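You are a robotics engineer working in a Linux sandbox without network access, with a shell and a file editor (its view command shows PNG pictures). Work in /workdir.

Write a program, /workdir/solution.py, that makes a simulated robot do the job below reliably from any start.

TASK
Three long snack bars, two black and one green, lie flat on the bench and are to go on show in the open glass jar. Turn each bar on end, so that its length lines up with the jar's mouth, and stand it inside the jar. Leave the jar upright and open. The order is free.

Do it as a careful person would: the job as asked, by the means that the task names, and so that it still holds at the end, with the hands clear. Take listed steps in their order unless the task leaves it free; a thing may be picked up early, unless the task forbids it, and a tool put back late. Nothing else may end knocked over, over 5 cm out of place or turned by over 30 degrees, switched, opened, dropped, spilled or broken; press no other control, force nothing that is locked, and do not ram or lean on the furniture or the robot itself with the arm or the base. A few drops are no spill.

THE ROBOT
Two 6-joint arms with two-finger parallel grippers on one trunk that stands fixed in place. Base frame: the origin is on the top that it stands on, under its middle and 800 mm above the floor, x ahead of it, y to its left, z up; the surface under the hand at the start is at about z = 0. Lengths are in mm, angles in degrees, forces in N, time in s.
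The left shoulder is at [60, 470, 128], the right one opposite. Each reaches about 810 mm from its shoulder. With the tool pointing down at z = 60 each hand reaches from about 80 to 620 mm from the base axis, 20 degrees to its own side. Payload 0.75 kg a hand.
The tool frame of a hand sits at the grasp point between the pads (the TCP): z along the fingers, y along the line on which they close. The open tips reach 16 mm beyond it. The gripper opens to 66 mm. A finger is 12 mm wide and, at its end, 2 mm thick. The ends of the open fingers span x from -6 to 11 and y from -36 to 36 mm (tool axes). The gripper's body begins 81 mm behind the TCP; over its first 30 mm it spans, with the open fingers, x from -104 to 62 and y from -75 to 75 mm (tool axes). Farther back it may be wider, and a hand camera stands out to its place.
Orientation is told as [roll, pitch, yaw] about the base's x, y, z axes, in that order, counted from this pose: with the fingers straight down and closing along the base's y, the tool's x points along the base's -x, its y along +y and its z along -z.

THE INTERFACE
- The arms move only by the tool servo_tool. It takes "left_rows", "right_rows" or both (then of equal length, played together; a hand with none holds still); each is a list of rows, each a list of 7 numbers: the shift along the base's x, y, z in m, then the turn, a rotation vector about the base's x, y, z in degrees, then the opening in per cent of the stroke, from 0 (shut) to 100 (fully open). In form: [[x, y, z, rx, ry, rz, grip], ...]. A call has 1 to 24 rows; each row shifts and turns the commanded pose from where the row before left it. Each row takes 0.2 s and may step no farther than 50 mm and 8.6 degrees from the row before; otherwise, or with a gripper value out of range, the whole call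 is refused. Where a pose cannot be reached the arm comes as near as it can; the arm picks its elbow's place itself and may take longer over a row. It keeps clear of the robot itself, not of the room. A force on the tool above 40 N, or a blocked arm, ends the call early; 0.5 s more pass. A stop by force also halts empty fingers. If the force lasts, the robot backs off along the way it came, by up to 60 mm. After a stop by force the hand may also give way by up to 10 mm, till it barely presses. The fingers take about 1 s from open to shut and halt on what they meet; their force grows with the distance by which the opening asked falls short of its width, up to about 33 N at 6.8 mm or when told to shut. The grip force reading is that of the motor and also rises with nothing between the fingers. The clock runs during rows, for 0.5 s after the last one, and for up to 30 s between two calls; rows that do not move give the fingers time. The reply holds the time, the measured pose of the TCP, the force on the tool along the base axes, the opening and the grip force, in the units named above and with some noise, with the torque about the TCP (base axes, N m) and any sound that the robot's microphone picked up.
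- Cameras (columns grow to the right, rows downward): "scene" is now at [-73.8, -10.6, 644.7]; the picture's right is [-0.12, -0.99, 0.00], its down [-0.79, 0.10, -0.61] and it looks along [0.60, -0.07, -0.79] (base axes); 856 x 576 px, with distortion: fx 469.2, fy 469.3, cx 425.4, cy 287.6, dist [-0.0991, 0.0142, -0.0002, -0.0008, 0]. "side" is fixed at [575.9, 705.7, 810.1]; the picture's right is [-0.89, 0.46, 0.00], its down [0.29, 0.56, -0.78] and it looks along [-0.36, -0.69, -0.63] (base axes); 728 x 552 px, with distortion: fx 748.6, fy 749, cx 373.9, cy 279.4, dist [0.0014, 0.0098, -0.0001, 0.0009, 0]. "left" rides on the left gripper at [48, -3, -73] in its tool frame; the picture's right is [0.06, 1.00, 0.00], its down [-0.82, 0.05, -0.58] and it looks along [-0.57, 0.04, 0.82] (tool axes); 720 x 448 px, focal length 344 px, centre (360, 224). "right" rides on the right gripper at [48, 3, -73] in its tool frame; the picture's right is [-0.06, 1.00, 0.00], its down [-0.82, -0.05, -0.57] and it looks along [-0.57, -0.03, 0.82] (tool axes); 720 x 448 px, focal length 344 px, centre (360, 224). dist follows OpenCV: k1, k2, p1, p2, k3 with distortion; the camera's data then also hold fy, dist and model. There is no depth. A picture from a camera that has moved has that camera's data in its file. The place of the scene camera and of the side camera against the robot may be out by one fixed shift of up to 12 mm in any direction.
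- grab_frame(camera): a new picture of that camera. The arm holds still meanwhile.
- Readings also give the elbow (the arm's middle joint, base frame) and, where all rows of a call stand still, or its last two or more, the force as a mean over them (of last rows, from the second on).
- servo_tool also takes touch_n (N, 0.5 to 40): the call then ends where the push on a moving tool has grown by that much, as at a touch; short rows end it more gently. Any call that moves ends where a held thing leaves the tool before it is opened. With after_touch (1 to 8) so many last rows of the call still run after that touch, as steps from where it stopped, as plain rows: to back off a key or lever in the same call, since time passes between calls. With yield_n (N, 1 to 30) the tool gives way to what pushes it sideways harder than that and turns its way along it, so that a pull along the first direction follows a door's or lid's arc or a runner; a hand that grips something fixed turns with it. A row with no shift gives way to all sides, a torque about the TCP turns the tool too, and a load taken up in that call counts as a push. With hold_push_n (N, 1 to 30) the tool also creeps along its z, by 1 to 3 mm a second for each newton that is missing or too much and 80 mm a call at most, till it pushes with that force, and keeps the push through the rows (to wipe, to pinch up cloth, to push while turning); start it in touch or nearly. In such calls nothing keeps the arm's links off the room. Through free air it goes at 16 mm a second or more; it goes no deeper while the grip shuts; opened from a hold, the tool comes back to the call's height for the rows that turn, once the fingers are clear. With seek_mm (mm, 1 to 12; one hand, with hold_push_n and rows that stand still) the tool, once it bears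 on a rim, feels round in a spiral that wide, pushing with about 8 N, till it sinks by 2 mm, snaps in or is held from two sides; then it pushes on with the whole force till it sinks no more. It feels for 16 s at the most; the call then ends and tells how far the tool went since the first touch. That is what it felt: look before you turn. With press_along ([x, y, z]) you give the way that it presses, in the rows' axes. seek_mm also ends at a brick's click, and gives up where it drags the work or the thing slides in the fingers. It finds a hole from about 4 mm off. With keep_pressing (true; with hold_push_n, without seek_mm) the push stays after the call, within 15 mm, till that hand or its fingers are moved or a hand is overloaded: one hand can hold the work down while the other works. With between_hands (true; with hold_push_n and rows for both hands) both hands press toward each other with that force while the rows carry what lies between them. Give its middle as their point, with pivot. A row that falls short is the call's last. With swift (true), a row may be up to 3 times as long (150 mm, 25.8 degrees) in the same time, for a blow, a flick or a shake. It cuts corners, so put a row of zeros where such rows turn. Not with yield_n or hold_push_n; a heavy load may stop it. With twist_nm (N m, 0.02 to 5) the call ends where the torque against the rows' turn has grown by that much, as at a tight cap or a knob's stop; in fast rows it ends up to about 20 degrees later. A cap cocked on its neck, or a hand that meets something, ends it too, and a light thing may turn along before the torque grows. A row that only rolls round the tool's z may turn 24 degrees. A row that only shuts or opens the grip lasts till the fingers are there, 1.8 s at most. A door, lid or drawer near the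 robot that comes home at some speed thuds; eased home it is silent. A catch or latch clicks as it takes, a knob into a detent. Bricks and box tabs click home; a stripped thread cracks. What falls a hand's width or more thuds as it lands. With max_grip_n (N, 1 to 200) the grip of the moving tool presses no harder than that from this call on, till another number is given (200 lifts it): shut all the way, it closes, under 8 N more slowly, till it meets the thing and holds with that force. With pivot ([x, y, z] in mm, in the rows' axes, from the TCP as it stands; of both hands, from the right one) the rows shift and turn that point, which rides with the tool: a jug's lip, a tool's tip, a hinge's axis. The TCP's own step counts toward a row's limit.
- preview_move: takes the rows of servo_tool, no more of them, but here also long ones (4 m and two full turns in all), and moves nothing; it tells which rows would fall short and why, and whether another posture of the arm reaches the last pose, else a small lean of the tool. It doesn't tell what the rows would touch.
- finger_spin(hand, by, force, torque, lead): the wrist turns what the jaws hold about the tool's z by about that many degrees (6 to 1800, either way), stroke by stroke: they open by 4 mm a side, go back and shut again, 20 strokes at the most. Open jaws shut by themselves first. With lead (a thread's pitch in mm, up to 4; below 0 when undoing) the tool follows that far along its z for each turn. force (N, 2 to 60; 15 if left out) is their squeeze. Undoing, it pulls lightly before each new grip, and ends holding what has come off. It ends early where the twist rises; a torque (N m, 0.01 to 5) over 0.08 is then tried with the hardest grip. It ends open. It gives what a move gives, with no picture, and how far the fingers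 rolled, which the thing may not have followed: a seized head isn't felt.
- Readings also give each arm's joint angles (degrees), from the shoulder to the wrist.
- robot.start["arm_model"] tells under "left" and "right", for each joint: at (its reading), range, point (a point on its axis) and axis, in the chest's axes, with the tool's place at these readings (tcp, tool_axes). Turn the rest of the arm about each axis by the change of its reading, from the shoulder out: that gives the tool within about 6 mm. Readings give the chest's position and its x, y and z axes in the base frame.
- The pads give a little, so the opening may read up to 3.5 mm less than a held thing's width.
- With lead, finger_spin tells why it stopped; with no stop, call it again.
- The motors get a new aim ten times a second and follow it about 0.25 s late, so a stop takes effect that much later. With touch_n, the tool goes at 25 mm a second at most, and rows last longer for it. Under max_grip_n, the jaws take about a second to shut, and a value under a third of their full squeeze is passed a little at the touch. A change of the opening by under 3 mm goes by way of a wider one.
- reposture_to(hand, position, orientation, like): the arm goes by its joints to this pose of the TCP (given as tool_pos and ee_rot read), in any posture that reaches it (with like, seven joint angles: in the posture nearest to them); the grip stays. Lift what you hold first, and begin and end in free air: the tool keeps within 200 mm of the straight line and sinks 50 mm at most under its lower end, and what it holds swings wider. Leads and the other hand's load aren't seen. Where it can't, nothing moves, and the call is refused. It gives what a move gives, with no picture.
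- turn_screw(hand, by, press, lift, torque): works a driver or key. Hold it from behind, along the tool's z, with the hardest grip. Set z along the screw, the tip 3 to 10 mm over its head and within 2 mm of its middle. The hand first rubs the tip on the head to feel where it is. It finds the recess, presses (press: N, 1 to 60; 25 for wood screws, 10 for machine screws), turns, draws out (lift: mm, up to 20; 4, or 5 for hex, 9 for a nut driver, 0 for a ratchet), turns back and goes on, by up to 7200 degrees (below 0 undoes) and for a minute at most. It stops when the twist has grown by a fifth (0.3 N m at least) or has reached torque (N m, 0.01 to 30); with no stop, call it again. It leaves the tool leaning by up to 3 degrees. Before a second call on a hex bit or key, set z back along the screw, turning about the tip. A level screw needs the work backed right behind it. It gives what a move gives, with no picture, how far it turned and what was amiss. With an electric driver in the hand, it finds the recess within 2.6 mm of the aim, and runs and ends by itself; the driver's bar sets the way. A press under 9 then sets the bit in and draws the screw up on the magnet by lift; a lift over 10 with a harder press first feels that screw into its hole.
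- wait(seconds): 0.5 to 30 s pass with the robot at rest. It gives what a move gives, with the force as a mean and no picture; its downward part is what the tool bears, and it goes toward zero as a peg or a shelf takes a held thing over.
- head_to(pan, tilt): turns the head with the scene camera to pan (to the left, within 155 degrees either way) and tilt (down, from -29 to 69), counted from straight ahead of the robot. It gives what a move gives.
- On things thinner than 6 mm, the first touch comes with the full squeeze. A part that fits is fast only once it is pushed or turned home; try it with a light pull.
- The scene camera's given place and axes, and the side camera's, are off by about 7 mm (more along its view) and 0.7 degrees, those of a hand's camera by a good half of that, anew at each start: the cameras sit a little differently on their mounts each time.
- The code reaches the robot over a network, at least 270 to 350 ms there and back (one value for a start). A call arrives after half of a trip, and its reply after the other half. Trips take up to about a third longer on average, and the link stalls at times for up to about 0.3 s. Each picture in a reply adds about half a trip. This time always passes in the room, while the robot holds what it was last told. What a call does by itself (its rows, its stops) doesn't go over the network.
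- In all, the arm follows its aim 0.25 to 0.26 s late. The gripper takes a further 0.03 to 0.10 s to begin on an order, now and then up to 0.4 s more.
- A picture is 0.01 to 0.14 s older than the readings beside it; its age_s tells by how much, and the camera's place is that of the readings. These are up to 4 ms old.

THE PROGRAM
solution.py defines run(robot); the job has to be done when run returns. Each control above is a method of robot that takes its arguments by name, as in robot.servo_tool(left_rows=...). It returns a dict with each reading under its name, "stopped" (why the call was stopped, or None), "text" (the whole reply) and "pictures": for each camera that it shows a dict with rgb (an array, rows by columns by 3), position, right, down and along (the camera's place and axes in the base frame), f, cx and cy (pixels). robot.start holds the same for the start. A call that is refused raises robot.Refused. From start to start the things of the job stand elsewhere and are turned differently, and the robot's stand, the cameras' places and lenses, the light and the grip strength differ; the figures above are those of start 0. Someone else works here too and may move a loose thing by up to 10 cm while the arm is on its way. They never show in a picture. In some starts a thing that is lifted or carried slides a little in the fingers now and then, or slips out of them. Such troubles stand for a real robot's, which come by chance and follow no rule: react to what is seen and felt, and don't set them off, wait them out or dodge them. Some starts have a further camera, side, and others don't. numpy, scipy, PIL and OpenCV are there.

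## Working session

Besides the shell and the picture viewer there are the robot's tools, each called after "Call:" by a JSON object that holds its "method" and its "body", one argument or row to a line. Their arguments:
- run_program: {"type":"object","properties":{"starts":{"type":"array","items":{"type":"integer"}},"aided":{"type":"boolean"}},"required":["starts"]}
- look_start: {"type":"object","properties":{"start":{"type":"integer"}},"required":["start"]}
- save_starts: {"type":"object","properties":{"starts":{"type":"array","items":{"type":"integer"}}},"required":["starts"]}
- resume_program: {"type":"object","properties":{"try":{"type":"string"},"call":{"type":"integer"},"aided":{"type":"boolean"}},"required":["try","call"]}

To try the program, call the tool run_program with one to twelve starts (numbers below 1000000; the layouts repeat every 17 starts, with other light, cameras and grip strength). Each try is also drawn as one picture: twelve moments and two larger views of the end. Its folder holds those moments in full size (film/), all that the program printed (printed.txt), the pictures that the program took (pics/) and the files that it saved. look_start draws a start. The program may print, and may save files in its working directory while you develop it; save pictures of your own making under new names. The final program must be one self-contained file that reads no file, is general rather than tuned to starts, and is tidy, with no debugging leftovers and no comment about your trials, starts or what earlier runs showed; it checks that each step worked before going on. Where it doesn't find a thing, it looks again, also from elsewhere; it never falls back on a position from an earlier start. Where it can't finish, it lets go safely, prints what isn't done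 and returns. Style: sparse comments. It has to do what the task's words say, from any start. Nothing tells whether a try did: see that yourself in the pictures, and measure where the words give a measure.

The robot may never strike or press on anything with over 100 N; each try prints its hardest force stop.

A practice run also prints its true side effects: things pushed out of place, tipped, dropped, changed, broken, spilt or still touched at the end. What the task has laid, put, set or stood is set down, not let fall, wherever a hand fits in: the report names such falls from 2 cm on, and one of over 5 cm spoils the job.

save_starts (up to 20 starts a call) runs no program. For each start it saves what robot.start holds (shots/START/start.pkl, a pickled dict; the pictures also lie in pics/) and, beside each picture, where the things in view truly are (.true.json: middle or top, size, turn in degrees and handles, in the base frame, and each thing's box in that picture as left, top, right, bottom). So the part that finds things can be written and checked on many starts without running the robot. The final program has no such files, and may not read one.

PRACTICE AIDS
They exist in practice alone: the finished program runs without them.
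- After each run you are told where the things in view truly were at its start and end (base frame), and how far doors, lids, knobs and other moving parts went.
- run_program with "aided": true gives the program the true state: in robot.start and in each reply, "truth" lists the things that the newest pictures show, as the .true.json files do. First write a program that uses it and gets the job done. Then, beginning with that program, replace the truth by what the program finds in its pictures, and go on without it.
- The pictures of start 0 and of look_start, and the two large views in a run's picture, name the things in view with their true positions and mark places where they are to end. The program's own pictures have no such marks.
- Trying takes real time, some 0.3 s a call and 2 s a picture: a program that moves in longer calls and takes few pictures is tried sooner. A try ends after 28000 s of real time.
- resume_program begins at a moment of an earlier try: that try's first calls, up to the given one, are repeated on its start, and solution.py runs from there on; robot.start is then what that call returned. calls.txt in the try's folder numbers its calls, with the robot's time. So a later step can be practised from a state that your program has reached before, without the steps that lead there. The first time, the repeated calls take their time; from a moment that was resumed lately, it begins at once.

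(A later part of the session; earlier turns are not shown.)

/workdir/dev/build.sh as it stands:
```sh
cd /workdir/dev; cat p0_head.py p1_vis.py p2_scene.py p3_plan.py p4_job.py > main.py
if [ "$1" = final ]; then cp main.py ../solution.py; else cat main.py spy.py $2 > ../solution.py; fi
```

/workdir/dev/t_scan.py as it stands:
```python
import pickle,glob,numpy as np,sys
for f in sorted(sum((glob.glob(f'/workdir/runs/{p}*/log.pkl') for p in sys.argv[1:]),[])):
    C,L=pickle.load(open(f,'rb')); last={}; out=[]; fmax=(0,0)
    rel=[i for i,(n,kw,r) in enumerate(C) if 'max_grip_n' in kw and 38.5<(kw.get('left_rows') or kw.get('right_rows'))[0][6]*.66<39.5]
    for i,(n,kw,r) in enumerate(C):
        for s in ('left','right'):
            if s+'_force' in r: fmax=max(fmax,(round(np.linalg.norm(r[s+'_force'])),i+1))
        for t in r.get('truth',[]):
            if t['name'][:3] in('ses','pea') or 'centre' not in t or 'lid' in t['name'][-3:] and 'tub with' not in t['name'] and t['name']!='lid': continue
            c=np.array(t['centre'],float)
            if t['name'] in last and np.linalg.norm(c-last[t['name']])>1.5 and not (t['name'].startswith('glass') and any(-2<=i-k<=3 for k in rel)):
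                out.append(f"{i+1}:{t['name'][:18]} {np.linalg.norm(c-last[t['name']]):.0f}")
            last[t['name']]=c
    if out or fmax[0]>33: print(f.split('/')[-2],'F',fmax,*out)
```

Call:
{"method": "run_program", "body": {
  "starts": [2030,1037,1026,1111],
  "aided": true
}}

```text
start 2030: the program ran to its end; ended at 296 s after 155 calls; force stops 0; side effects: none; picture: runs/046_start2030/film.png
truly, at the start (base frame, mm): sesame bar middle [302.0, -176.0, 10.0], turned -82.0 degrees; glass storage jar middle [347.0, -39.0, 82.0], turned -15.0 degrees; pea stick pack middle [301.0, 180.0, 10.0], turned -45.0 degrees; sesame bar middle [322.0, -255.0, 10.0], turned 104.0 degrees; ink pad middle [606.0, 475.0, 438.0], turned -90.0 degrees; purple tub lid middle [370.0, 354.0, 64.0], turned -90.0 degrees; green tub lid middle [230.0, 354.0, 64.0], turned -90.0 degrees; sweet scoop middle [300.0, 489.0, 21.0], turned 2.0 degrees; stock card middle [586.0, 630.0, 430.0], turned -90.0 degrees; tub with the purple lid middle [370.0, 354.0, 33.0], turned -90.0 degrees; tub with the green lid middle [230.0, 354.0, 33.0], turned -90.0 degrees; tub with the white lid middle [606.0, 320.0, 463.0], turned -90.0 degrees; tongs middle [326.0, 690.0, 15.0], turned 0.0 degrees; spray bottle trigger middle [404.0, 850.0, 225.0], turned to -0.0 degrees (shut 0.0, open 20.0); shop scale middle [370.0, -530.0, 210.0], turned -90.0 degrees; steel mixing bowl middle [580.0, 384.0, 40.0], turned -90.0 degrees
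truly, at the end (base frame, mm): sesame bar middle [377.0, -38.0, 66.0], turned 90.0 degrees; glass storage jar middle [348.0, -38.0, 82.0], turned -15.0 degrees; pea stick pack middle [356.0, -39.0, 66.0], turned 90.0 degrees; sesame bar middle [336.0, -38.0, 66.0], turned -90.0 degrees; shop scale middle [370.0, -530.0, 210.0], turned -90.0 degrees; ink pad middle [606.0, 475.0, 438.0], turned -90.0 degrees; purple tub lid middle [370.0, 354.0, 64.0], turned -90.0 degrees; shop scale tare button middle [226.0, -590.0, 64.0], slid to -0.0 (shut 0.0, open 2.0); green tub lid middle [230.0, 354.0, 64.0], turned -90.0 degrees; stock card middle [586.0, 630.0, 430.0], turned -90.0 degrees; sweet scoop middle [300.0, 489.0, 21.0], turned 2.0 degrees; tub with the purple lid middle [370.0, 354.0, 33.0], turned -90.0 degrees; tub with the white lid middle [606.0, 320.0, 463.0], turned -90.0 degrees; tub with the green lid middle [230.0, 354.0, 33.0], turned -90.0 degrees; tongs middle [326.0, 690.0, 15.0], turned 0.0 degrees; power key of the label printer middle [280.0, -782.0, 89.0], slid to -0.0 (shut 0.0, open 2.0)
truly, parts that move: spray bottle trigger turns from 0 (shut) to 20 (open) degrees: -0 at the start, -0 to -0 on the way, -0 at the end; shop scale tare button slides from 0 (shut) to 2 (open) mm: -0 at the start, -0 to -0 on the way, -0 at the end; power key of the label printer slides from 0 (shut) to 2 (open) mm: -0 at the start, -0 to -0 on the way, -0 at the end; lid of the label printer turns from 0 (shut) to 105 (open) degrees: -0 at the start, -0 to -0 on the way, -0 at the end
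the green bar has slipped out
the right arm stopped: stopped in row 1 (right hand): the held thing left the tool; the commanded pose is now the measured one

start 1037: the program ran to its end; ended at 329 s after 166 calls; force stops 0; side effects: none; picture: runs/046_start1037/film.png
truly, at the start (base frame, mm): sesame bar middle [213.0, -105.0, 10.0], turned -85.0 degrees; glass storage jar middle [394.0, -43.0, 82.0], turned 170.0 degrees; pea stick pack middle [247.0, 219.0, 10.0], turned -143.0 degrees; sesame bar middle [293.0, -361.0, 10.0], turned 106.0 degrees; purple tub lid middle [370.0, 364.0, 64.0], turned -90.0 degrees; green tub lid middle [230.0, 364.0, 64.0], turned -90.0 degrees; stock card middle [586.0, 530.0, 430.0], turned -90.0 degrees; sweet scoop middle [300.0, 499.0, 21.0], turned 2.0 degrees; ink pad middle [606.0, 375.0, 438.0], turned -90.0 degrees; tub with the purple lid middle [370.0, 364.0, 33.0], turned -90.0 degrees; tub with the green lid middle [230.0, 364.0, 33.0], turned -90.0 degrees; tongs middle [326.0, 590.0, 15.0], turned 0.0 degrees; spray bottle middle [440.0, 750.0, 135.0], turned 0.0 degrees; steel mixing bowl middle [580.0, 394.0, 40.0], turned -90.0 degrees; tub with the white lid middle [606.0, 220.0, 463.0], turned -90.0 degrees; white tub lid middle [606.0, 220.0, 494.0], turned -90.0 degrees
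truly, at the end (base frame, mm): sesame bar middle [423.0, -38.0, 67.0], turned 102.0 degrees; glass storage jar middle [394.0, -44.0, 82.0], turned 171.0 degrees; pea stick pack middle [380.0, -25.0, 67.0], turned -92.0 degrees; sesame bar middle [402.0, -42.0, 66.0], turned -78.0 degrees; stock card middle [586.0, 530.0, 430.0], turned -90.0 degrees; purple tub lid middle [370.0, 364.0, 64.0], turned -90.0 degrees; ink pad middle [606.0, 375.0, 438.0], turned -90.0 degrees; green tub lid middle [230.0, 364.0, 64.0], turned -90.0 degrees; shop scale middle [370.0, -630.0, 210.0], turned -90.0 degrees; sweet scoop middle [300.0, 499.0, 21.0], turned 2.0 degrees; tub with the purple lid middle [370.0, 364.0, 33.0], turned -90.0 degrees; tub with the green lid middle [230.0, 364.0, 33.0], turned -90.0 degrees; tongs middle [326.0, 590.0, 15.0], turned 0.0 degrees; shop scale tare button middle [226.0, -690.0, 64.0], slid to -0.0 (shut 0.0, open 2.0); tub with the white lid middle [606.0, 220.0, 463.0], turned -90.0 degrees; spray bottle middle [440.0, 750.0, 135.0], turned 0.0 degrees
truly, parts that move: shop scale tare button slides from 0 (shut) to 2 (open) mm: -0 at the start, -0 to -0 on the way, -0 at the end; top drawer slides from 0 (shut) to 695 (open) mm: 0 at the start, 0 to 0 on the way, 0 at the end; second drawer slides from 0 (shut) to 695 (open) mm: 0 at the start, 0 to 0 on the way, 0 at the end; spray bottle trigger turns from 0 (shut) to 20 (open) degrees: -0 at the start, -0 to -0 on the way, -0 at the end
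the black bar is not seen where it was

start 1026: the program ran to its end; ended at 257 s after 125 calls; force stops 0; side effects: none; picture: runs/046_start1026/film.png
truly, at the start (base frame, mm): sesame bar middle [96.0, -187.0, 10.0], turned 89.0 degrees; glass storage jar middle [237.0, -28.0, 82.0], turned 117.0 degrees; pea stick pack middle [186.0, 197.0, 10.0], turned 6.0 degrees; sesame bar middle [460.0, -295.0, 10.0], turned 82.0 degrees; purple tub lid middle [370.0, 377.0, 64.0], turned -90.0 degrees; green tub lid middle [230.0, 377.0, 64.0], turned -90.0 degrees; sweet scoop middle [300.0, 512.0, 21.0], turned 2.0 degrees; tub with the purple lid middle [370.0, 377.0, 33.0], turned -90.0 degrees; tub with the green lid middle [230.0, 377.0, 33.0], turned -90.0 degrees; tongs middle [326.0, 590.0, 15.0], turned 0.0 degrees; spray bottle middle [440.0, 750.0, 135.0], turned 0.0 degrees; steel mixing bowl middle [580.0, 407.0, 40.0], turned -90.0 degrees; tub with the white lid middle [606.0, 220.0, 463.0], turned -90.0 degrees; white tub lid middle [606.0, 220.0, 494.0], turned -90.0 degrees
truly, at the end (base frame, mm): sesame bar middle [241.0, -8.0, 64.0], turned -85.0 degrees; glass storage jar middle [238.0, -29.0, 82.0], turned 117.0 degrees; pea stick pack middle [233.0, -32.0, 68.0], turned 144.0 degrees; sesame bar middle [269.0, -30.0, 67.0], turned -92.0 degrees; purple tub lid middle [370.0, 377.0, 64.0], turned -90.0 degrees; green tub lid middle [230.0, 377.0, 64.0], turned -90.0 degrees; shop scale middle [370.0, -630.0, 210.0], turned -90.0 degrees; sweet scoop middle [300.0, 512.0, 21.0], turned 2.0 degrees; tub with the purple lid middle [370.0, 377.0, 33.0], turned -90.0 degrees; tub with the green lid middle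 [230.0, 377.0, 33.0], turned -90.0 degrees; tongs middle [326.0, 590.0, 15.0], turned 0.0 degrees; shop scale tare button middle [226.0, -690.0, 64.0], slid to -0.0 (shut 0.0, open 2.0); tub with the white lid middle [606.0, 220.0, 463.0], turned -90.0 degrees; spray bottle middle [440.0, 750.0, 135.0], turned 0.0 degrees; white tub lid middle [606.0, 220.0, 494.0], turned -90.0 degrees; steel mixing bowl middle [580.0, 407.0, 40.0], turned -90.0 degrees
truly, parts that move: shop scale tare button slides from 0 (shut) to 2 (open) mm: -0 at the start, -0 to -0 on the way, -0 at the end; top drawer slides from 0 (shut) to 695 (open) mm: 0 at the start, 0 to 0 on the way, 0 at the end; second drawer slides from 0 (shut) to 695 (open) mm: 0 at the start, 0 to 0 on the way, 0 at the end; spray bottle trigger turns from 0 (shut) to 20 (open) degrees: -0 at the start, -0 to -0 on the way, -0 at the end
the black bar is not seen where it was
the right arm stopped: stopped in row 2 (right hand): the held thing left the tool; the commanded pose is now the measured one

start 1111: the program ran to its end; ended at 455 s after 206 calls; force stops 0; side effects: none; picture: runs/046_start1111/film.png
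truly, at the start (base frame, mm): sesame bar middle [96.0, -187.0, 10.0], turned 89.0 degrees; glass storage jar middle [237.0, -28.0, 82.0], turned 117.0 degrees; pea stick pack middle [186.0, 197.0, 10.0], turned 6.0 degrees; sesame bar middle [460.0, -295.0, 10.0], turned 82.0 degrees; purple tub lid middle [370.0, 377.0, 64.0], turned -90.0 degrees; green tub lid middle [230.0, 377.0, 64.0], turned -90.0 degrees; sweet scoop middle [300.0, 512.0, 21.0], turned 2.0 degrees; tub with the purple lid middle [370.0, 377.0, 33.0], turned -90.0 degrees; tub with the green lid middle [230.0, 377.0, 33.0], turned -90.0 degrees; tongs middle [326.0, 590.0, 15.0], turned 0.0 degrees; spray bottle middle [440.0, 750.0, 135.0], turned 0.0 degrees; steel mixing bowl middle [580.0, 407.0, 40.0], turned -90.0 degrees; tub with the white lid middle [606.0, 220.0, 463.0], turned -90.0 degrees; white tub lid middle [606.0, 220.0, 494.0], turned -90.0 degrees
truly, at the end (base frame, mm): sesame bar middle [223.0, -13.0, 63.0], turned 128.0 degrees; glass storage jar middle [238.0, -29.0, 82.0], turned 119.0 degrees; pea stick pack middle [247.0, -30.0, 67.0], turned -96.0 degrees; sesame bar middle [267.0, -31.0, 67.0], turned -96.0 degrees; purple tub lid middle [370.0, 377.0, 64.0], turned -90.0 degrees; green tub lid middle [230.0, 377.0, 64.0], turned -90.0 degrees; sweet scoop middle [300.0, 512.0, 21.0], turned 2.0 degrees; tub with the purple lid middle [370.0, 377.0, 33.0], turned -90.0 degrees; tub with the green lid middle [230.0, 377.0, 33.0], turned -90.0 degrees; shop scale middle [370.0, -630.0, 210.0], turned -90.0 degrees; tongs middle [326.0, 590.0, 15.0], turned 0.0 degrees; shop scale tare button middle [226.0, -690.0, 64.0], slid to -0.0 (shut 0.0, open 2.0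); spray bottle middle [440.0, 750.0, 135.0], turned 0.0 degrees; tub with the white lid middle [606.0, 220.0, 463.0], turned -90.0 degrees; steel mixing bowl middle [580.0, 407.0, 40.0], turned -90.0 degrees; white tub lid middle [606.0, 220.0, 494.0], turned -90.0 degrees
truly, parts that move: shop scale tare button slides from 0 (shut) to 2 (open) mm: -0 at the start, -0 to -0 on the way, -0 at the end; top drawer slides from 0 (shut) to 695 (open) mm: 0 at the start, 0 to 0 on the way, 0 at the end; second drawer slides from 0 (shut) to 695 (open) mm: 0 at the start, 0 to 0 on the way, 0 at the end
the black bar is not seen where it was
the right arm stopped: stopped in row 3 (right hand): the held thing left the tool; the commanded pose is now the measured one
the black bar is not to be seen in the jar
no way was found to take a bar
```

```bash
cd /workdir/dev; python3 t_land2.py 046; python3 t_scan.py 046; tail -32 ../runs/046_start1111/out.txt | cut -c1-200;  echo; grep -n -B8 -A22 "left the tool" ../runs/046_start1111/out.txt | cut -c1-200
```

```text
046_start1026
   x 26 y -1 z 71 t 84 -> [81] jar shift 1 lift 0 tilt 0 [36.5, 31.2, 38.7]
   x 31 y -1 z 67 t 81 -> [81, 109] jar shift 0 lift 0 tilt 0 [39.0]
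   x-18 y -2 z104 t 79 -> [81, 111, 78] jar shift 0 lift 0 tilt 0 [39.5]
046_start1037
   x 24 y  5 z 83 t 84 -> [81] jar shift 1 lift 0 tilt 0 [37.0, 31.9, 38.6]
   x  6 y  0 z 91 t 84 -> [81, 79] jar shift 0 lift 0 tilt 0 [38.1, 33.8, 39.2]
   x-17 y  0 z100 t 81 -> [81, 79, 79] jar shift 1 lift 0 tilt 0 [39.5]
046_start1111
   x 25 y -4 z 79 t 84 -> [81] jar shift 1 lift 0 tilt 0 [36.3, 32.7, 38.5]
   x 29 y -4 z 67 t 81 -> [81] jar shift 0 lift 0 tilt 0 [38.8]
   x  9 y  0 z 91 t 85 -> [81, 81] jar shift 0 lift 0 tilt 0 [39.7]
   x-14 y -1 z 93 t 81 -> [81, 81, 67] jar shift 0 lift 0 tilt 0 [39.2]
046_start2030
   x 26 y  2 z 77 t 81 -> [79] jar shift 2 lift 1 tilt 1 [37.9, 37.2, 39.2]
   x  9 y  0 z 93 t 86 -> [79, 79] jar shift 0 lift 0 tilt 0 [38.8]
   x-16 y  1 z 89 t 81 -> [78, 78, 78] jar shift 1 lift 0 tilt 0 [39.0]
[160] LAY [370.  80.  10.] -75
[166] STOP touch
[167] STOP touch
[172]   find_jar [236.1 -30.5   0. ] 0.91
[172]   find_bars [(0.95, 'b', [375.0, 84.0]), (0.69, 'g', [297.0, -38.0]), (0.46, 'b', [559.0, 351.0])]
[172] SURVEY [236.1 -30.5   0. ] [('b', 375, 84, 101)] inside 2
[172]   truth [('ses', [375, 86, 10], 101, 0), ('gla', [238, -29, 82], 29, 0), ('pea', [247, -31, 67], 176, 81), ('ses', [267, -31, 67], 176, 81)] [([9, -2, 67], -4, 81), ([29, -2, 67], -4, 81)]
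[172] TAKE left black [375.  84.] -79
[176]   fit_bar [-1.  -0.7  3.9] [ 4.2  1.8 -1. ] 0.96
[181]   fit_bar [ 1.9  1.5 -0.6] [ 0.5 -2.1  0.5] 0.93
[184]   grip 0 33.0 [366.  132.3   9.9] [-1.9, 1.4, 3.7]
[185] STAND left 0.0
[188]   settle [ 0.4 -0.2  1.2] [ 0.1 -0.2  0.1] [0.0, -22.3, 10.6]
[189]   droop -0.5
[189]   fit_jar [ 4.2  9.6 -0.1] 0.67 [([-66, 3, 264], -7, 90), ([9, -2, 67], -4, 81), ([29, -2, 67], -4, 81)]
[189]   lean [1.5 0.6 0. ] 0.35
[190]   settle [ 0.1 -0.3  0.7] [-0.4  0.2  0.2] [1.3, -25.8, 12.5]
[191]   fit_jar [-0.  -0.   0.8] 0.79 [([-23, 4, 249], -7, 91), ([9, -2, 67], -4, 81), ([29, -2, 67], -4, 81)]
[191]   lean [2.6 0.9 0. ] 0.35
[193]   fit_jar [ 0.5 -0.7 -0.5] 0.94 [([-24, 9, 166], -9, 90), ([9, -2, 67], -4, 81), ([29, -2, 67], -4, 81)]
[193]   lean [2. 1. 0.] 0.58
[196]   fit_jar [-0.2 -0.7  0.5] 0.72 [([-19, 5, 120], -9, 84), ([9, -2, 67], -4, 81), ([29, -2, 67], -4, 81)]
[196]   lean [1.4 0.8 0. ] 0.51
[199]   released from [([-19, 5, 120], -9, 84), ([9, -2, 67], -4, 81), ([29, -2, 67], -4, 81)]
[199]   grip 39.0 39.2 [239.2 -24.3 150.9] [1.1, -1.6, 1.6]
[203]   fit_jar [-1.6  1.5  2.6] 0.7 [([-15, 16, 63], 38, 67), ([9, -1, 67], -6, 81), ([29, -2, 67], -6, 81)]
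[203]   contents {'black': 0.165, 'green': 0.171}
[206]   find_jar [237.3 -30.5  -0. ] 0.95
[206]   find_bars [(0.59, 'b', [252.0, -15.0]), (0.58, 'g', [297.0, -38.0]), (0.46, 'b', [559.0, 351.0])]
[206] SURVEY [237.3 -30.5  -0. ] [] inside 3
[206]   truth [('ses', [223, -13, 63], 38, 67), ('gla', [238, -29, 82], 29, 0), ('pea', [247, -30, 67], 174, 81), ('ses', [267, -31, 67], 174, 81)] [([-15, 16, 63], 38, 67), ([9, -1, 67], -6, 81), ([2
[206] END real 709 sim [454.3]

42-[55] TAKE right black [  94. -187.] 179
43-[60]   fit_bar [-3.4 12.9  0.6] [7.7 2.9 4.1] 0.94
44-[62]   fit_bar [-0.7 -2.6  4.4] [-0.4 -4.1  0.1] 0.93
45-[65]   grip 0 32.7 [ 146.5 -193.9   10.2] [-5.4, -7.3, 3.0]
46-[66] STAND right 0.0
47-[70]   droop 3.0
48-[70]   fit_jar [11.4 -9.5  7.7] 0.78 [([-75, 6, 254], 17, 84), ([30, -3, 67], -5, 81)]
49-[70]   lean [-2.9 -2.8  0.1] 0.45
50:[71] STOP stopped in row 3 (right hand): the held thing left the tool; the commanded pose is now the measured one
51:[71] PRINT the right arm stopped: stopped in row 3 (right hand): the held thing left the tool; the commanded pose is now the measured one
52-[72]   released from [([-75, 6, 254], 17, 84), ([30, -3, 67], -5, 81)]
53-[72]   grip 39.0 38.8 [228.8 -33.1 311.9] [-0.6, -4.7, -2.9]
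54-[74]   fit_jar [-1.1 -1.5  1.5] 0.56 [([29, -3, 67], -5, 81)]
55-[74]   contents {'black': 0.146, 'green': 0.0}
56-[74] PRINT the black bar is not to be seen in the jar
57-[77]   find_jar [237.9 -30.5  -0. ] 0.96
58-[77]   find_bars [(0.94, 'g', [185.0, 196.0]), (0.88, 'b', [525.0, -5.0]), (0.8, 'b', [301.0, -37.0]), (0.46, 'b', [561.0, 350.0])]
59-[77] SURVEY [237.9 -30.5  -0. ] [('g', 185, 196, 96), ('b', 525, -5, 29)] inside 1
60-[77]   truth [('ses', [524, -5, 10], 29, 0), ('gla', [238, -29, 82], 29, 0), ('pea', [186, 197, 10], 96, 0), ('ses', [267, -32, 67], 175, 81)] [([29, -3, 67], -5, 81)]
61-[77] TAKE left green [185. 196.] -84 0 -5 66.0
62-[81]   fit_bar [-4.6  2.5  1. ] [-1.8  0.5 -1.2] 0.75
63-[85] STOP touch
64-[86]   grip 0 32.9 [188.  200.8   1.8] [-3.5, 6.5, 0.4]
65-[87] LAY [170. 120.  10.] -150
66-[92] STOP touch
67-[96]   find_jar [237.8 -30.7   0. ] 0.96
68-[96]   find_bars [(0.91, 'g', [164.0, 114.0]), (0.88, 'b', [525.0, -5.0]), (0.79, 'b', [301.0, -37.0]), (0.46, 'b', [559.0, 351.0])]
69-[96] SURVEY [237.8 -30.7   0. ] [('g', 164, 114, 32), ('b', 525, -5, 29)] inside 1
70-[96]   truth [('ses', [524, -5, 10], 29, 0), ('gla', [238, -29, 82], 29, 0), ('pea', [165, 115, 10], 32, 0), ('ses', [267, -32, 67], 175, 81)] [([29, -3, 67], -5, 81)]
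71-[96] TAKE left green [164. 114.] -148
72-[101]   fit_bar [-2.1 -2.2  4.3] [-1.2 -0.1 -1.3] 1.19
73-[103]   fit_bar [-0.5  1.1  1.7] [ 0.6 -2.6  0.4] 1.07
```

```bash
cd /workdir/dev; grep -n -B6 -A8 "left the tool" ../runs/046_start1026/out.txt | cut -c1-200; echo; grep -n -B4 -A5 "PRINT" ../runs/046_start2030/out.txt | cut -c1-200
```

```text
45-[60]   fit_jar [11.9 -8.2  9.2] 0.72 [([-74, 9, 256], 14, 86), ([31, -1, 67], -3, 81)]
46-[60]   lean [-1.2 -2.4  0. ] 0.47
47-[63]   fit_jar [ 0.4 -0.5 -3.1] 0.79 [([-12, -1, 255], 15, 89), ([31, -1, 67], -3, 81)]
48-[63]   lean [-0.8 -0.7  0. ] 0.51
49-[66]   fit_jar [0.9 2.3 0.8] 0.81 [([-12, -3, 188], 18, 89), ([31, -1, 67], -3, 81)]
50-[66]   lean [-1.1 -0.8  0. ] 0.5
51:[68] STOP stopped in row 2 (right hand): the held thing left the tool; the commanded pose is now the measured one
52:[68] PRINT the right arm stopped: stopped in row 2 (right hand): the held thing left the tool; the commanded pose is now the measured one
53-[69]   released from [([-12, -3, 188], 18, 89), ([31, -1, 67], -3, 81)]
54-[69]   grip 39.0 39.0 [257.7 -36.3 183.9] [0.2, -5.5, -2.7]
55-[72]   fit_jar [-2.5 -2.3  1.9] 0.55 [([4, 22, 64], 3, 109), ([31, -1, 67], -3, 81)]
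56-[72]   contents {'black': 0.292, 'green': 0.0}
57-[75]   find_jar [236.4 -30.1   0. ] 0.95
58-[75]   find_bars [(0.93, 'g', [185.0, 196.0]), (0.54, 'b', [301.0, -34.0]), (0.51, 'b', [275.0, -5.0])]
59-[75] SURVEY [236.4 -30.1   0. ] [('g', 185, 196, 96)] inside 2
60-[75]   truth [('ses', [242, -7, 64], 3, 109), ('gla', [238, -29, 82], 27, 0), ('pea', [186, 197, 10], 96, 0), ('ses', [269, -30, 67], 177, 81)] [([4, 22, 64], 3, 109), ([31, -1, 67], -3, 81)]

5-[3] TAKE right green [299. 179.] 45
6-[7]   fit_bar [ -7.8   1.5 -11.7] [ 3.6  6.9 -1.5] 0.95
7-[10]   fit_bar [3.9 1.7 8.9] [ 0.1 -3.6  0.2] 0.88
8-[13]   grip 0 33.3 [259.6 147.3   8.7] [-1.4, -12.2, 3.3]
9:[14] PRINT the green bar has slipped out
10-[15] STOP stopped in row 1 (right hand): the held thing left the tool; the commanded pose is now the measured one
11:[15] PRINT the right arm stopped: stopped in row 1 (right hand): the held thing left the tool; the commanded pose is now the measured one
12-[18]   find_jar [341.8 -40.5   0. ] 0.93
13-[18]   find_bars [(0.95, 'b', [320.0, -254.0]), (0.93, 'g', [285.0, 166.0]), (0.93, 'b', [300.0, -175.0])]
14-[18] SURVEY [341.8 -40.5   0. ] [('b', 320, -254, 15), ('g', 285, 166, 49), ('b', 300, -175, 7)] inside 0
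15-[18]   truth [('ses', [302, -176, 10], 8, 0), ('gla', [347, -39, 82], 75, 0), ('pea', [287, 167, 10], 49, 0), ('ses', [322, -255, 10], 14, 0)] 
16-[18] TAKE right black [ 300. -175.] 7
```

```bash
cd /workdir/dev; sh build.sh final; cp ../solution.py final_v4.py; awk 'length>120' ../solution.py | wc -l; python3 -m pyflakes ../solution.py 2>&1 | head; grep -n -i -E "truth|open\(|pickle|imwrite|start [0-9]|trial" ../solution.py; cat p1_vis.py p2_scene.py
```

```text
0
python3.13: No module named pyflakes
# ---------------------------------------------------------------- pictures

class View:
    """A picture, as log brightness and colour, with its camera."""

    def __init__(self, picture, pos=None, axes=None):
        self.rgb = np.log(cv2.GaussianBlur(picture['rgb'].astype(np.float32), (0, 0), 0.7) + 8)
        overexposed = (picture['rgb'].max(2) > 253).mean() > 0.1
        self.dark = -(self.rgb.min(2) if overexposed else self.rgb.mean(2))
        self.tint = {'black': self.dark, 'green': self.rgb[..., 1] - self.rgb[..., 2]}
        self.pos = np.array(picture['position'], float) if pos is None else pos
        self.axes = np.array([picture[k] for k in ('right', 'down', 'along')]) if axes is None else axes
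        self.focal = np.array([picture['f'], picture.get('fy', picture['f'])])
        self.centre = np.array([picture['cx'], picture['cy']]) - 0.5
        self.dist = picture.get('dist')

    def project(self, points):
        c = (points - self.pos) @ self.axes.T
        n = c[..., :2] / np.maximum(c[..., 2:], 1)
        if self.dist is not None:
            k1, k2, _, _, k3 = self.dist
            r2 = np.minimum((n * n).sum(-1, keepdims=True), 2.5)
            n = n * (1 + r2 * (k1 + r2 * (k2 + r2 * k3)))
        return n * self.focal + self.centre

    def cover(self, points, grow=0):
        """Mask of the convex hull of points."""
        mask = np.zeros(self.dark.shape, np.uint8)
        hull = cv2.convexHull(np.clip(self.project(points), -5000, 5000).round().astype(np.int32))
        cv2.fillConvexPoly(mask, hull, 1)
        cv2.polylines(mask, [hull], True, 1, 1 + 2 * grow)
        return mask > 0

    def step(self, image, points, outward, reach=(1.2, 3.0)):
        """How much higher the image is inside an outline than outside; NaN where hidden."""
        at = self.project(points)
        d = unit(self.project(points + outward) - at)
        return sum(sample(image, at - r * d) - sample(image, at + r * d) for r in reach) / len(reach)


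def burnt_out(picture):
    return (picture['rgb'].min(2) > 252).mean()


def sample(image, uv):
    grid = uv.astype(np.float32).reshape(-1, uv.shape[-2], 2)
    out = cv2.remap(image, grid, None, cv2.INTER_LINEAR, borderValue=(np.nan,) * 4)
    return out.reshape(uv.shape[:-1] + image.shape[2:])


def rate(step, full):
    """Mean of the steps along an outline, each counted as 1 at the most."""
    return np.nan_to_num(np.clip(step / full, -1, 1)).mean(-1)


def best_fit(score, start, span, tries=3000):
    """The parameters within start +- span that score highest, and their score."""
    start, span = np.asarray(start, float), np.asarray(span, float)
    x = np.random.default_rng(0).uniform(-1, 1, (tries, len(start)))
    x[:tries // 2] *= 0.5
    first = np.concatenate([score(start + part * span) for part in np.array_split(x, tries // 1000)])
    found = optimize.differential_evolution(
        lambda p: -score(start + p.T * span), [(-1, 1)] * len(start), strategy='randtobest1bin',
        init=x[np.argsort(-first)[:80]], maxiter=50, tol=1e-4, recombination=0.9,
        seed=0, polish=False, vectorized=True, updating='deferred')
    return start + found.x * span, -found.fun


def disc(radius):
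    return cv2.getStructuringElement(cv2.MORPH_ELLIPSE, (2 * int(radius) + 1,) * 2)


def mirrored(points):
    return np.concatenate([points, points * (1, -1, 1)])


def camera_mount(side):
    """Nominal place and axes of a hand's camera in the hand's frame."""
    s = SIGN[side]
    along = unit(np.array([-0.574, -0.0345 * s, 0.818]))
    down = unit(np.cross(along, [-0.06 * s, 0.998, 0]))
    return np.array([48, 3 * s, -73.4]) - TIP, np.array([np.cross(down, along), down, along])


def fit_mount(picture, side, opening):
    """Where the camera really sits on the hand, from the outline of the fingertips."""
    corners = np.array([[13.5, 0, -25], [5.2, 0, 0], [-5, 0, 0], [-11, 1.8, -16]]) + opening / 2 * EY
    normals = [(1, 0, 0.3), (0, -1, 0.3), (-1, -1, 0)]
    points = mirrored(np.concatenate([np.linspace(a, b, 12)[1:-1] for a, b in zip(corners, corners[1:])]))
    outward = mirrored(np.repeat(normals, 10, 0))
    view = View(picture, *camera_mount(side))
    shift, score = best_fit(lambda x: rate(view.step(view.dark, points - x[:, None], outward), 1.2),
                            np.zeros(3), [11, 10, 13], 6000)
    return view.pos + shift, score


def fit_scene_camera(view):
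    """The shift and yaw that make the arms' base plates fall on their outline in the picture."""
    corners = np.array([[-25, 412, 0], [18, 368, 0], [103, 368, 0], [162, 428, 5], [162, 490, 5]], float)
    points = mirrored(np.concatenate([np.linspace(a, b, 10)[1:-1] for a, b in zip(corners, corners[1:])]))
    outward = mirrored(np.repeat(np.cross(np.diff(corners, axis=0), UP), 8, 0)) / 50

    def score(x):
        seen = place(points - view.pos - x[:, None, :3], view.pos, turn(2, -x[:, 3]))
        return rate(view.step(view.dark, seen, outward), 1.2)
    return best_fit(score, np.zeros(4), [35, 35, 30, 2], 8000)


# ---------------------------------------------------------------- bars

def bar_looks(r, g, b):
    """How much a log colour, less that of the background, is like each kind of bar."""
    return {'black': np.clip(-(r + g + b) / 1.5 - 0.4, 0, 1) * (r - b < 0.25) * (g - b < 0.25),
            'green': np.clip((g - b) / 0.2 - 0.3, 0, 1) * (r - g < 0.02) * (r - g > -0.1 - 0.3 * (g - b))}


def bar_sides(along):
    """Points on a lying bar's long edges and their outward directions, in its own frame."""
    half = np.interp(np.abs(along), [34, 44], [15.5, BAR_WIDTH / 2])
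    return mirrored(np.stack([along, half, 0 * along], 1)), mirrored(np.tile(EY, (len(along), 1)))


def bar_ends(ends, inner):
    points = np.concatenate([np.linspace([61.3 * end, inner, 0], [61.3 * end, 16, 0], 5) for end in ends])
    return mirrored(points), mirrored(np.sign(points) * EX)


def rolled_sides(length, half, rise):
    """Like bar_sides, for a bar that rests rolled over; half and rise are given for its belly and its ends."""
    along = np.linspace(-length, length, 19)
    points = np.stack([along, *(np.interp(np.abs(along), [30, 44], pair) for pair in (half, rise))], 1)
    return np.concatenate([points, points * (1, -1, -1)]), mirrored(np.tile(EY, (len(along), 1)))


# Outlines, as parts with their weights.
FROM_ABOVE = [(0.7, bar_sides(np.linspace(-59, 59, 16))), (0.3, bar_ends([-1, 1], 3))]
FROM_BEHIND = [(0.45, bar_sides(np.linspace(-40, 25, 10))), (0.45, bar_sides(np.linspace(-61.5, -44, 10))),
               (0.1, bar_ends([-1], 10))]
ROLLED = [[(1.0, rolled_sides(*shape))]
          for shape in ((40, (10.4, 4), (0, 0)), (58, (13, 9), (6, 14)), (58, (13, 9), (-6, -14)))]


def fit_bar(view, bar, span, parts, tries):
    """A bar's pose and how well it fits; span is for the shifts along and turns about its own x, y and z."""
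    end_on = parts is FROM_BEHIND
    pivot = -BAR_HALF * EX * end_on

    def pose(x):
        axes = bar.axes @ turn(2, x[..., 5]) @ turn(1, x[..., 4]) @ turn(0, x[..., 3])
        return bar.centre + (pivot + x[..., :3]) @ bar.axes.T - axes @ pivot, axes

    def score(x):
        centre, axes = pose(x)

        def step(points, outward):
            return view.step(view.tint[bar.colour], place(points, centre, axes), place(outward, 0 * centre, axes))
        total = sum(weight * rate(step(*part), 0.6 if end_on else 0.8) for weight, part in parts)
        if end_on:
            # Beyond the end, the long edges must have stopped.
            points, outward = bar_sides(np.linspace(-64, -70, 4))
            total -= 0.3 * rate(np.max([np.abs(step(points + k * outward, outward)) for k in (0, 1.5, 3)], 0), 0.6)
        return total
    x, quality = best_fit(score, np.zeros(6), span, tries)
    return Bar(bar.colour, *pose(x)), quality / OUTLINE[bar.colour]


def fit_droop(view, centre, axes):
    """By what angle a pinched bar's far end has swung from its place, from its outline seen end on."""
    background = np.array([[-32, y, z] for y in range(-8, 9, 2) for z in range(20, 30, 2)])
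    background = np.median(sample(view.rgb, view.project(place(background, centre, axes))), 0)
    unlike = np.minimum(norm(view.rgb - background), 0.35)
    near_flanks = mirrored(np.linspace([-32, 16.3, 1], [-32, 11.7, 8], 8)), mirrored(np.tile([0, 0.84, 0.55], (8, 1)))
    far_back = np.linspace([32, -7, BAR_MID], [32, 7, BAR_MID], 8), np.tile(UP, (8, 1))

    def score(x):
        turned = axes @ turn(2, x[:, 5]) @ turn(1, x[:, 4]) @ turn(0, x[:, 3])
        middle = centre + (PINCH_AT * EX + x[:, :3]) @ axes.T - turned @ (PINCH_AT * EX)
        return sum(rate(view.step(unlike, place(points, middle, turned), place(outward, 0 * middle, turned)), 0.35)
                   for points, outward in (near_flanks, far_back)) / 2
    x, quality = best_fit(score, np.zeros(6), [0, 2, 6, 8, 10, 8], 6000)
    return np.clip(-x[4], -4, 7) if quality > 0.5 else 0


# ---------------------------------------------------------------- jar

def ring(n):
    return heading(np.arange(n) * 360 / n)


def jar_points(jar):
    return np.concatenate([jar + JAR_OUT * ring(24) + z * UP for z in (0, JAR_TOP)])


def glass(step, full=0.03):
    """Like rate, for the faint edges of glass: strong edges belong to other things."""
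    return rate(np.where(np.abs(step) < 0.25, step, 0), full)


def jar_silhouette(view, colourless, base):
    """How well the jar's silhouette fits at each of these places; round coloured things it doesn't count."""
    away = flat(base - view.pos)
    axes = turn(2, azimuth(away))
    edge = 90 + np.degrees(np.arcsin(np.clip(JAR_OUT / norm(away).mean(), 0, 0.3)))
    far, near = heading(np.linspace(-edge, edge, 14)), heading(np.linspace(edge, 360 - edge, 14))
    sides = mirrored(np.tile(heading(edge), (12, 1)))
    heights = np.r_[[JAR_TOP] * 14, [0] * 14, np.tile(np.linspace(8, JAR_TOP - 8, 12), 2)]
    outward = np.concatenate([far, near, sides])
    points, within = (place(k * JAR_OUT * outward + heights[:, None] * UP, base, axes) for k in (1, 0.6))
    steps = view.step(view.dark, points, place(outward, 0 * base, axes), (1.2, 2.2))
    return glass(steps * sample(colourless, view.project(within)), 0.05)


def find_jar(view, last):
    """Where on the bench the jar's silhouette fits best, and how well; far from its last place it counts less."""
    colourless = (np.ptp(view.rgb - np.median(view.rgb, (0, 1)), axis=2) < 0.3).astype(np.float32)

    def score(x):
        return jar_silhouette(view, colourless, x) - (0 if last is None else 0.15 * (norm(x - last) > 130))
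    ys = np.arange(-480, 481, 3.0)
    rows = [np.stack([x + 0 * ys, ys, 0 * ys], 1) for x in np.arange(60, 600, 3.0)]
    scores = np.concatenate([score(row) for row in rows])
    return best_fit(score, np.concatenate(rows)[scores.argmax()], [6, 6, 0], 1000)


def fit_rim(view, mouth, axes, span):
    """The middle of the jar's mouth in a picture from above it, and how well the rim fits."""
    outward = ring(60) @ axes.T

    def edge(x, radius, reach, full=0.03):
        return glass(view.step(view.dark, x[:, None] + radius * outward, outward, reach), full)

    def rough(x):
        # A thin dark line with nothing outside it, and the wall's inner edge.
        outside = np.maximum(edge(x, JAR_OUT + 3.3, (1.2, 2.5)), -0.1)
        return (0.65 * edge(x, JAR_OUT - 0.3, (1.2, 2.5)) - 0.25 * edge(x, JAR_OUT - 1.5, (1.2,))
                - 0.6 * outside + 0.35 * edge(x, JAR_IN, (1.2,)))

    def fine(x):
        return 0.7 * edge(x, JAR_OUT - 0.3, (1.0,), 0.05) + 0.3 * edge(x, JAR_IN, (1.0,), 0.05)
    mouth, quality = best_fit(rough, mouth, [span, span, 0.85 * span], 1400 * span)
    return best_fit(fine, mouth, [3, 3, 5], 2000)[0], quality


def fit_lean(view, mouth):
    """How far the jar seems to lean, which is the arm's own error, and how well its floor fits."""
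    def lean(x):
        return turn(0, x[..., 0]) @ turn(1, x[..., 1])

    def score(x):
        points = place(JAR_IN * ring(60) - (JAR_TOP - JAR_FLOOR) * UP, mouth, lean(x))
        return glass(-view.step(view.dark, points, ring(60)), 0.05)
    x, quality = best_fit(score, [0, 0], [9, 9])
    return lean(x), quality


def contents(view, mouth, axes):
    """The share of the jar's mouth that shows each colour, from above it."""
    inner = view.cover(place(0.9 * JAR_IN * ring(24), mouth, axes))
    r, g, b = (view.rgb[inner] - np.median(view.rgb[inner], 0)).T
    return {colour: (look > 0.5).mean() for colour, look in bar_looks(r, g, b).items()}


# ---------------------------------------------------------------- the bench from above

CELL, CORNER = 2.0, np.array([-120.0, -760.0, 0])
GRID = CORNER + CELL * np.stack([*np.indices((420, 760)), np.zeros((420, 760))], -1)


def grown(mask, mm):
    return ndimage.distance_transform_edt(~mask) * CELL <= mm if mask.any() else mask


def opened(mask, mm):
    return grown(~grown(~mask, mm), mm)


def cell_of(points):
    cell = np.clip(((points - CORNER) / CELL)[..., :2].round().astype(int), 0, np.array(GRID.shape[:2]) - 1)
    return cell[..., 0], cell[..., 1]


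def from_above(view, image, z=0):
    return sample(image.astype(np.float32), view.project(GRID + z * UP))


def even_cells(view, glassy=False):
    """Cells without an edge; in glassy parts of the picture only strong edges count."""
    slope = np.hypot(*np.gradient(cv2.GaussianBlur(view.rgb, (0, 0), 1.2), axis=(0, 1))).max(2)
    return from_above(view, slope - 0.05 * glassy) < 0.022


def open_bench(even):
    """The largest smooth stretch in front of the robot."""
    labels = ndimage.label(~grown(~even, 16))[0]
    middle = labels[(np.abs(GRID[..., 0] - 300) < 220) & (np.abs(GRID[..., 1]) < 330) & (labels > 0)]
    if not middle.size:
        raise Trouble('the bench is not in view')
    return labels == np.bincount(middle).argmax()


def off_bench_colour(view, bench, z=0):
    """Log colour of each cell, less that of the bench around it."""
    def blur(a):
        small = cv2.resize(a.astype(np.float32), None, fx=0.25, fy=0.25, interpolation=cv2.INTER_AREA)
        return cv2.resize(cv2.GaussianBlur(small, (0, 0), 12), bench.shape[::-1])
    top = from_above(view, view.rgb, z)
    weight = np.repeat(bench[..., None], 3, -1) & np.isfinite(top)
    local = (blur(np.where(weight, top, 0)) + 1e-3 * np.nanmean(top[bench], 0)) / (blur(weight) + 1e-3)
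    return np.nan_to_num(top - local)


def own_parts():
    """The arms' bases and the foot of the head's post, as convex footprints with heights."""
    parts = [(52 * ring(16), 12), (42 * ring(16), 45)]
    for y in (-470, 470):
        box = [[-135, y - 52, 0], [0, y - 52, 0], [0, y + 52, 0], [-135, y + 52, 0]]
        parts += [((60, y, 0) + 111 * heading(np.arange(22.5, 360, 45)), 8),
                  ((60, y, 0) + 66 * ring(16), 100), (np.array(box, float), 80)]
    return parts


def own_mask(view, grow):
    return np.any([view.cover(np.concatenate([foot, foot + z * UP]), grow) for foot, z in own_parts()], 0)


def bar_points(bar):
    corners = np.array(list(itertools.product((-1, 1), repeat=3))) * (BAR_HALF, BAR_WIDTH / 2, BAR_MID)
    return place(corners, bar.centre, bar.axes)


def bar_outline(bar):
    return place(mirrored(np.linspace([-60, 15, 0], [60, 15, 0], 9)), bar.centre, bar.axes)


def bar_distance(points, bar):
    beyond = np.abs((points - bar.centre) @ bar.axes) - (BAR_HALF, BAR_WIDTH / 2, BAR_MID)
    return norm(np.maximum(beyond, 0)) + np.minimum(beyond.max(-1), 0)


def bar_kernels():
    x, y = CELL * (np.indices((85, 85)) - 42)
    for az in range(0, 180, 6):
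        u = heading(az)
        along, across = np.abs(x * u[0] + y * u[1]), np.abs(y * u[0] - x * u[1])
        inside = (along < 60) & (across < 15)
        sides = (along < 60) & (across > 21) & (across < 29)
        ends = (along > 67) & (along < 77) & (across < 17)
        yield az, (inside / inside.sum() - 0.6 * sides / sides.sum() - 0.4 * ends / ends.sum()).astype(np.float32)


def find_bars(view, hidden):
    """All that looks like a bar lying on the bench, as (rating, bar), the best first."""
    bench = open_bench(even_cells(view))
    looks = bar_looks(*off_bench_colour(view, bench, BAR_MID).transpose(2, 0, 1))
    own = ~(from_above(view, own_mask(view, 2) | hidden, BAR_MID) < 0.5)
    near_bench = grown(bench, 30)
    found = []
    for colour, look in looks.items():
        look = np.where(own, 0, look).astype(np.float32)
        angles, match = zip(*[(az, cv2.filter2D(look, -1, kernel)) for az, kernel in bar_kernels()])
        which, match = np.argmax(match, 0), np.max(match, 0)
        match[(GRID[..., 0] < -70) | (GRID[..., 0] > 640) | ~grown(bench, 110)] = 0
        for _ in range(6):
            cell = np.unravel_index(match.argmax(), match.shape)
            if match[cell] < 0.4:
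                break
            guess = Bar(colour, GRID[cell] + BAR_MID * UP, turn(2, angles[which[cell]]))
            bar, outline = fit_bar(view, guess, [6, 6, 0, 0, 0, 6], FROM_ABOVE, 1000)
            gap = bar_distance(GRID + BAR_MID * UP, bar)
            around = near_bench[(gap > 8) & (gap < 20)].mean()
            found.append(((match[cell] + outline + around) / 3, bar))
            match[gap < 14] = 0
    return sorted(found, key=lambda f: -f[0])


def height_map(view, jar, bars, filled):
    """How high the other things may stand on each cell, given what they hide from the camera."""
    glassy = view.cover(jar_points(jar), 3)
    known = np.any([own_mask(view, 5), glassy & filled] + [view.cover(bar_points(b), 6) for b in bars], 0)
    even = even_cells(view, glassy)
    bench = open_bench(even)
    cleared = from_above(view, known) > 0.5
    bare = ndimage.binary_dilation(bench | cleared & grown(bench, 60), np.ones((3, 3)), 12, even | cleared)
    taken = opened(~grown(bare, 2), 5)

    def hides(mask, z):
        shadow = flat(view.pos) + (GRID - flat(view.pos)) * view.pos[2] / (view.pos[2] - z)
        return sample(mask.astype(np.float32), ((shadow - CORNER) / CELL)[..., 1::-1])

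    # A tub's white wall hardly shows against the bench, but the coloured lid above it does.
    lids = hides(opened((np.ptp(off_bench_colour(view, bench), axis=2) > 0.3) & ~cleared, 25), 65) > 0.5
    heights = 75.0 * (lids & grown(taken, 20))
    limit = np.where(grown(lids, 60), 75, 120)
    limit[(GRID[..., 0] > 510) | (np.abs(GRID[..., 1]) > 640)] = 450
    standing = np.ones(heights.shape, bool)
    for z in np.r_[0:125:5, 125:450:25]:
        standing &= ~(hides(taken, z) < 0.5) & (z < limit)
        heights[standing] = np.maximum(heights[standing], z + (5 if z < 125 else 25))
    heights[GRID[..., 0] < -70] = 0
    for foot, z in own_parts():
        corners = ((foot - CORNER) / CELL)[:, 1::-1].astype(np.int32)
        heights = np.maximum(heights, z * cv2.fillConvexPoly(np.zeros(heights.shape, np.uint8), corners, 1))
    return heights
```

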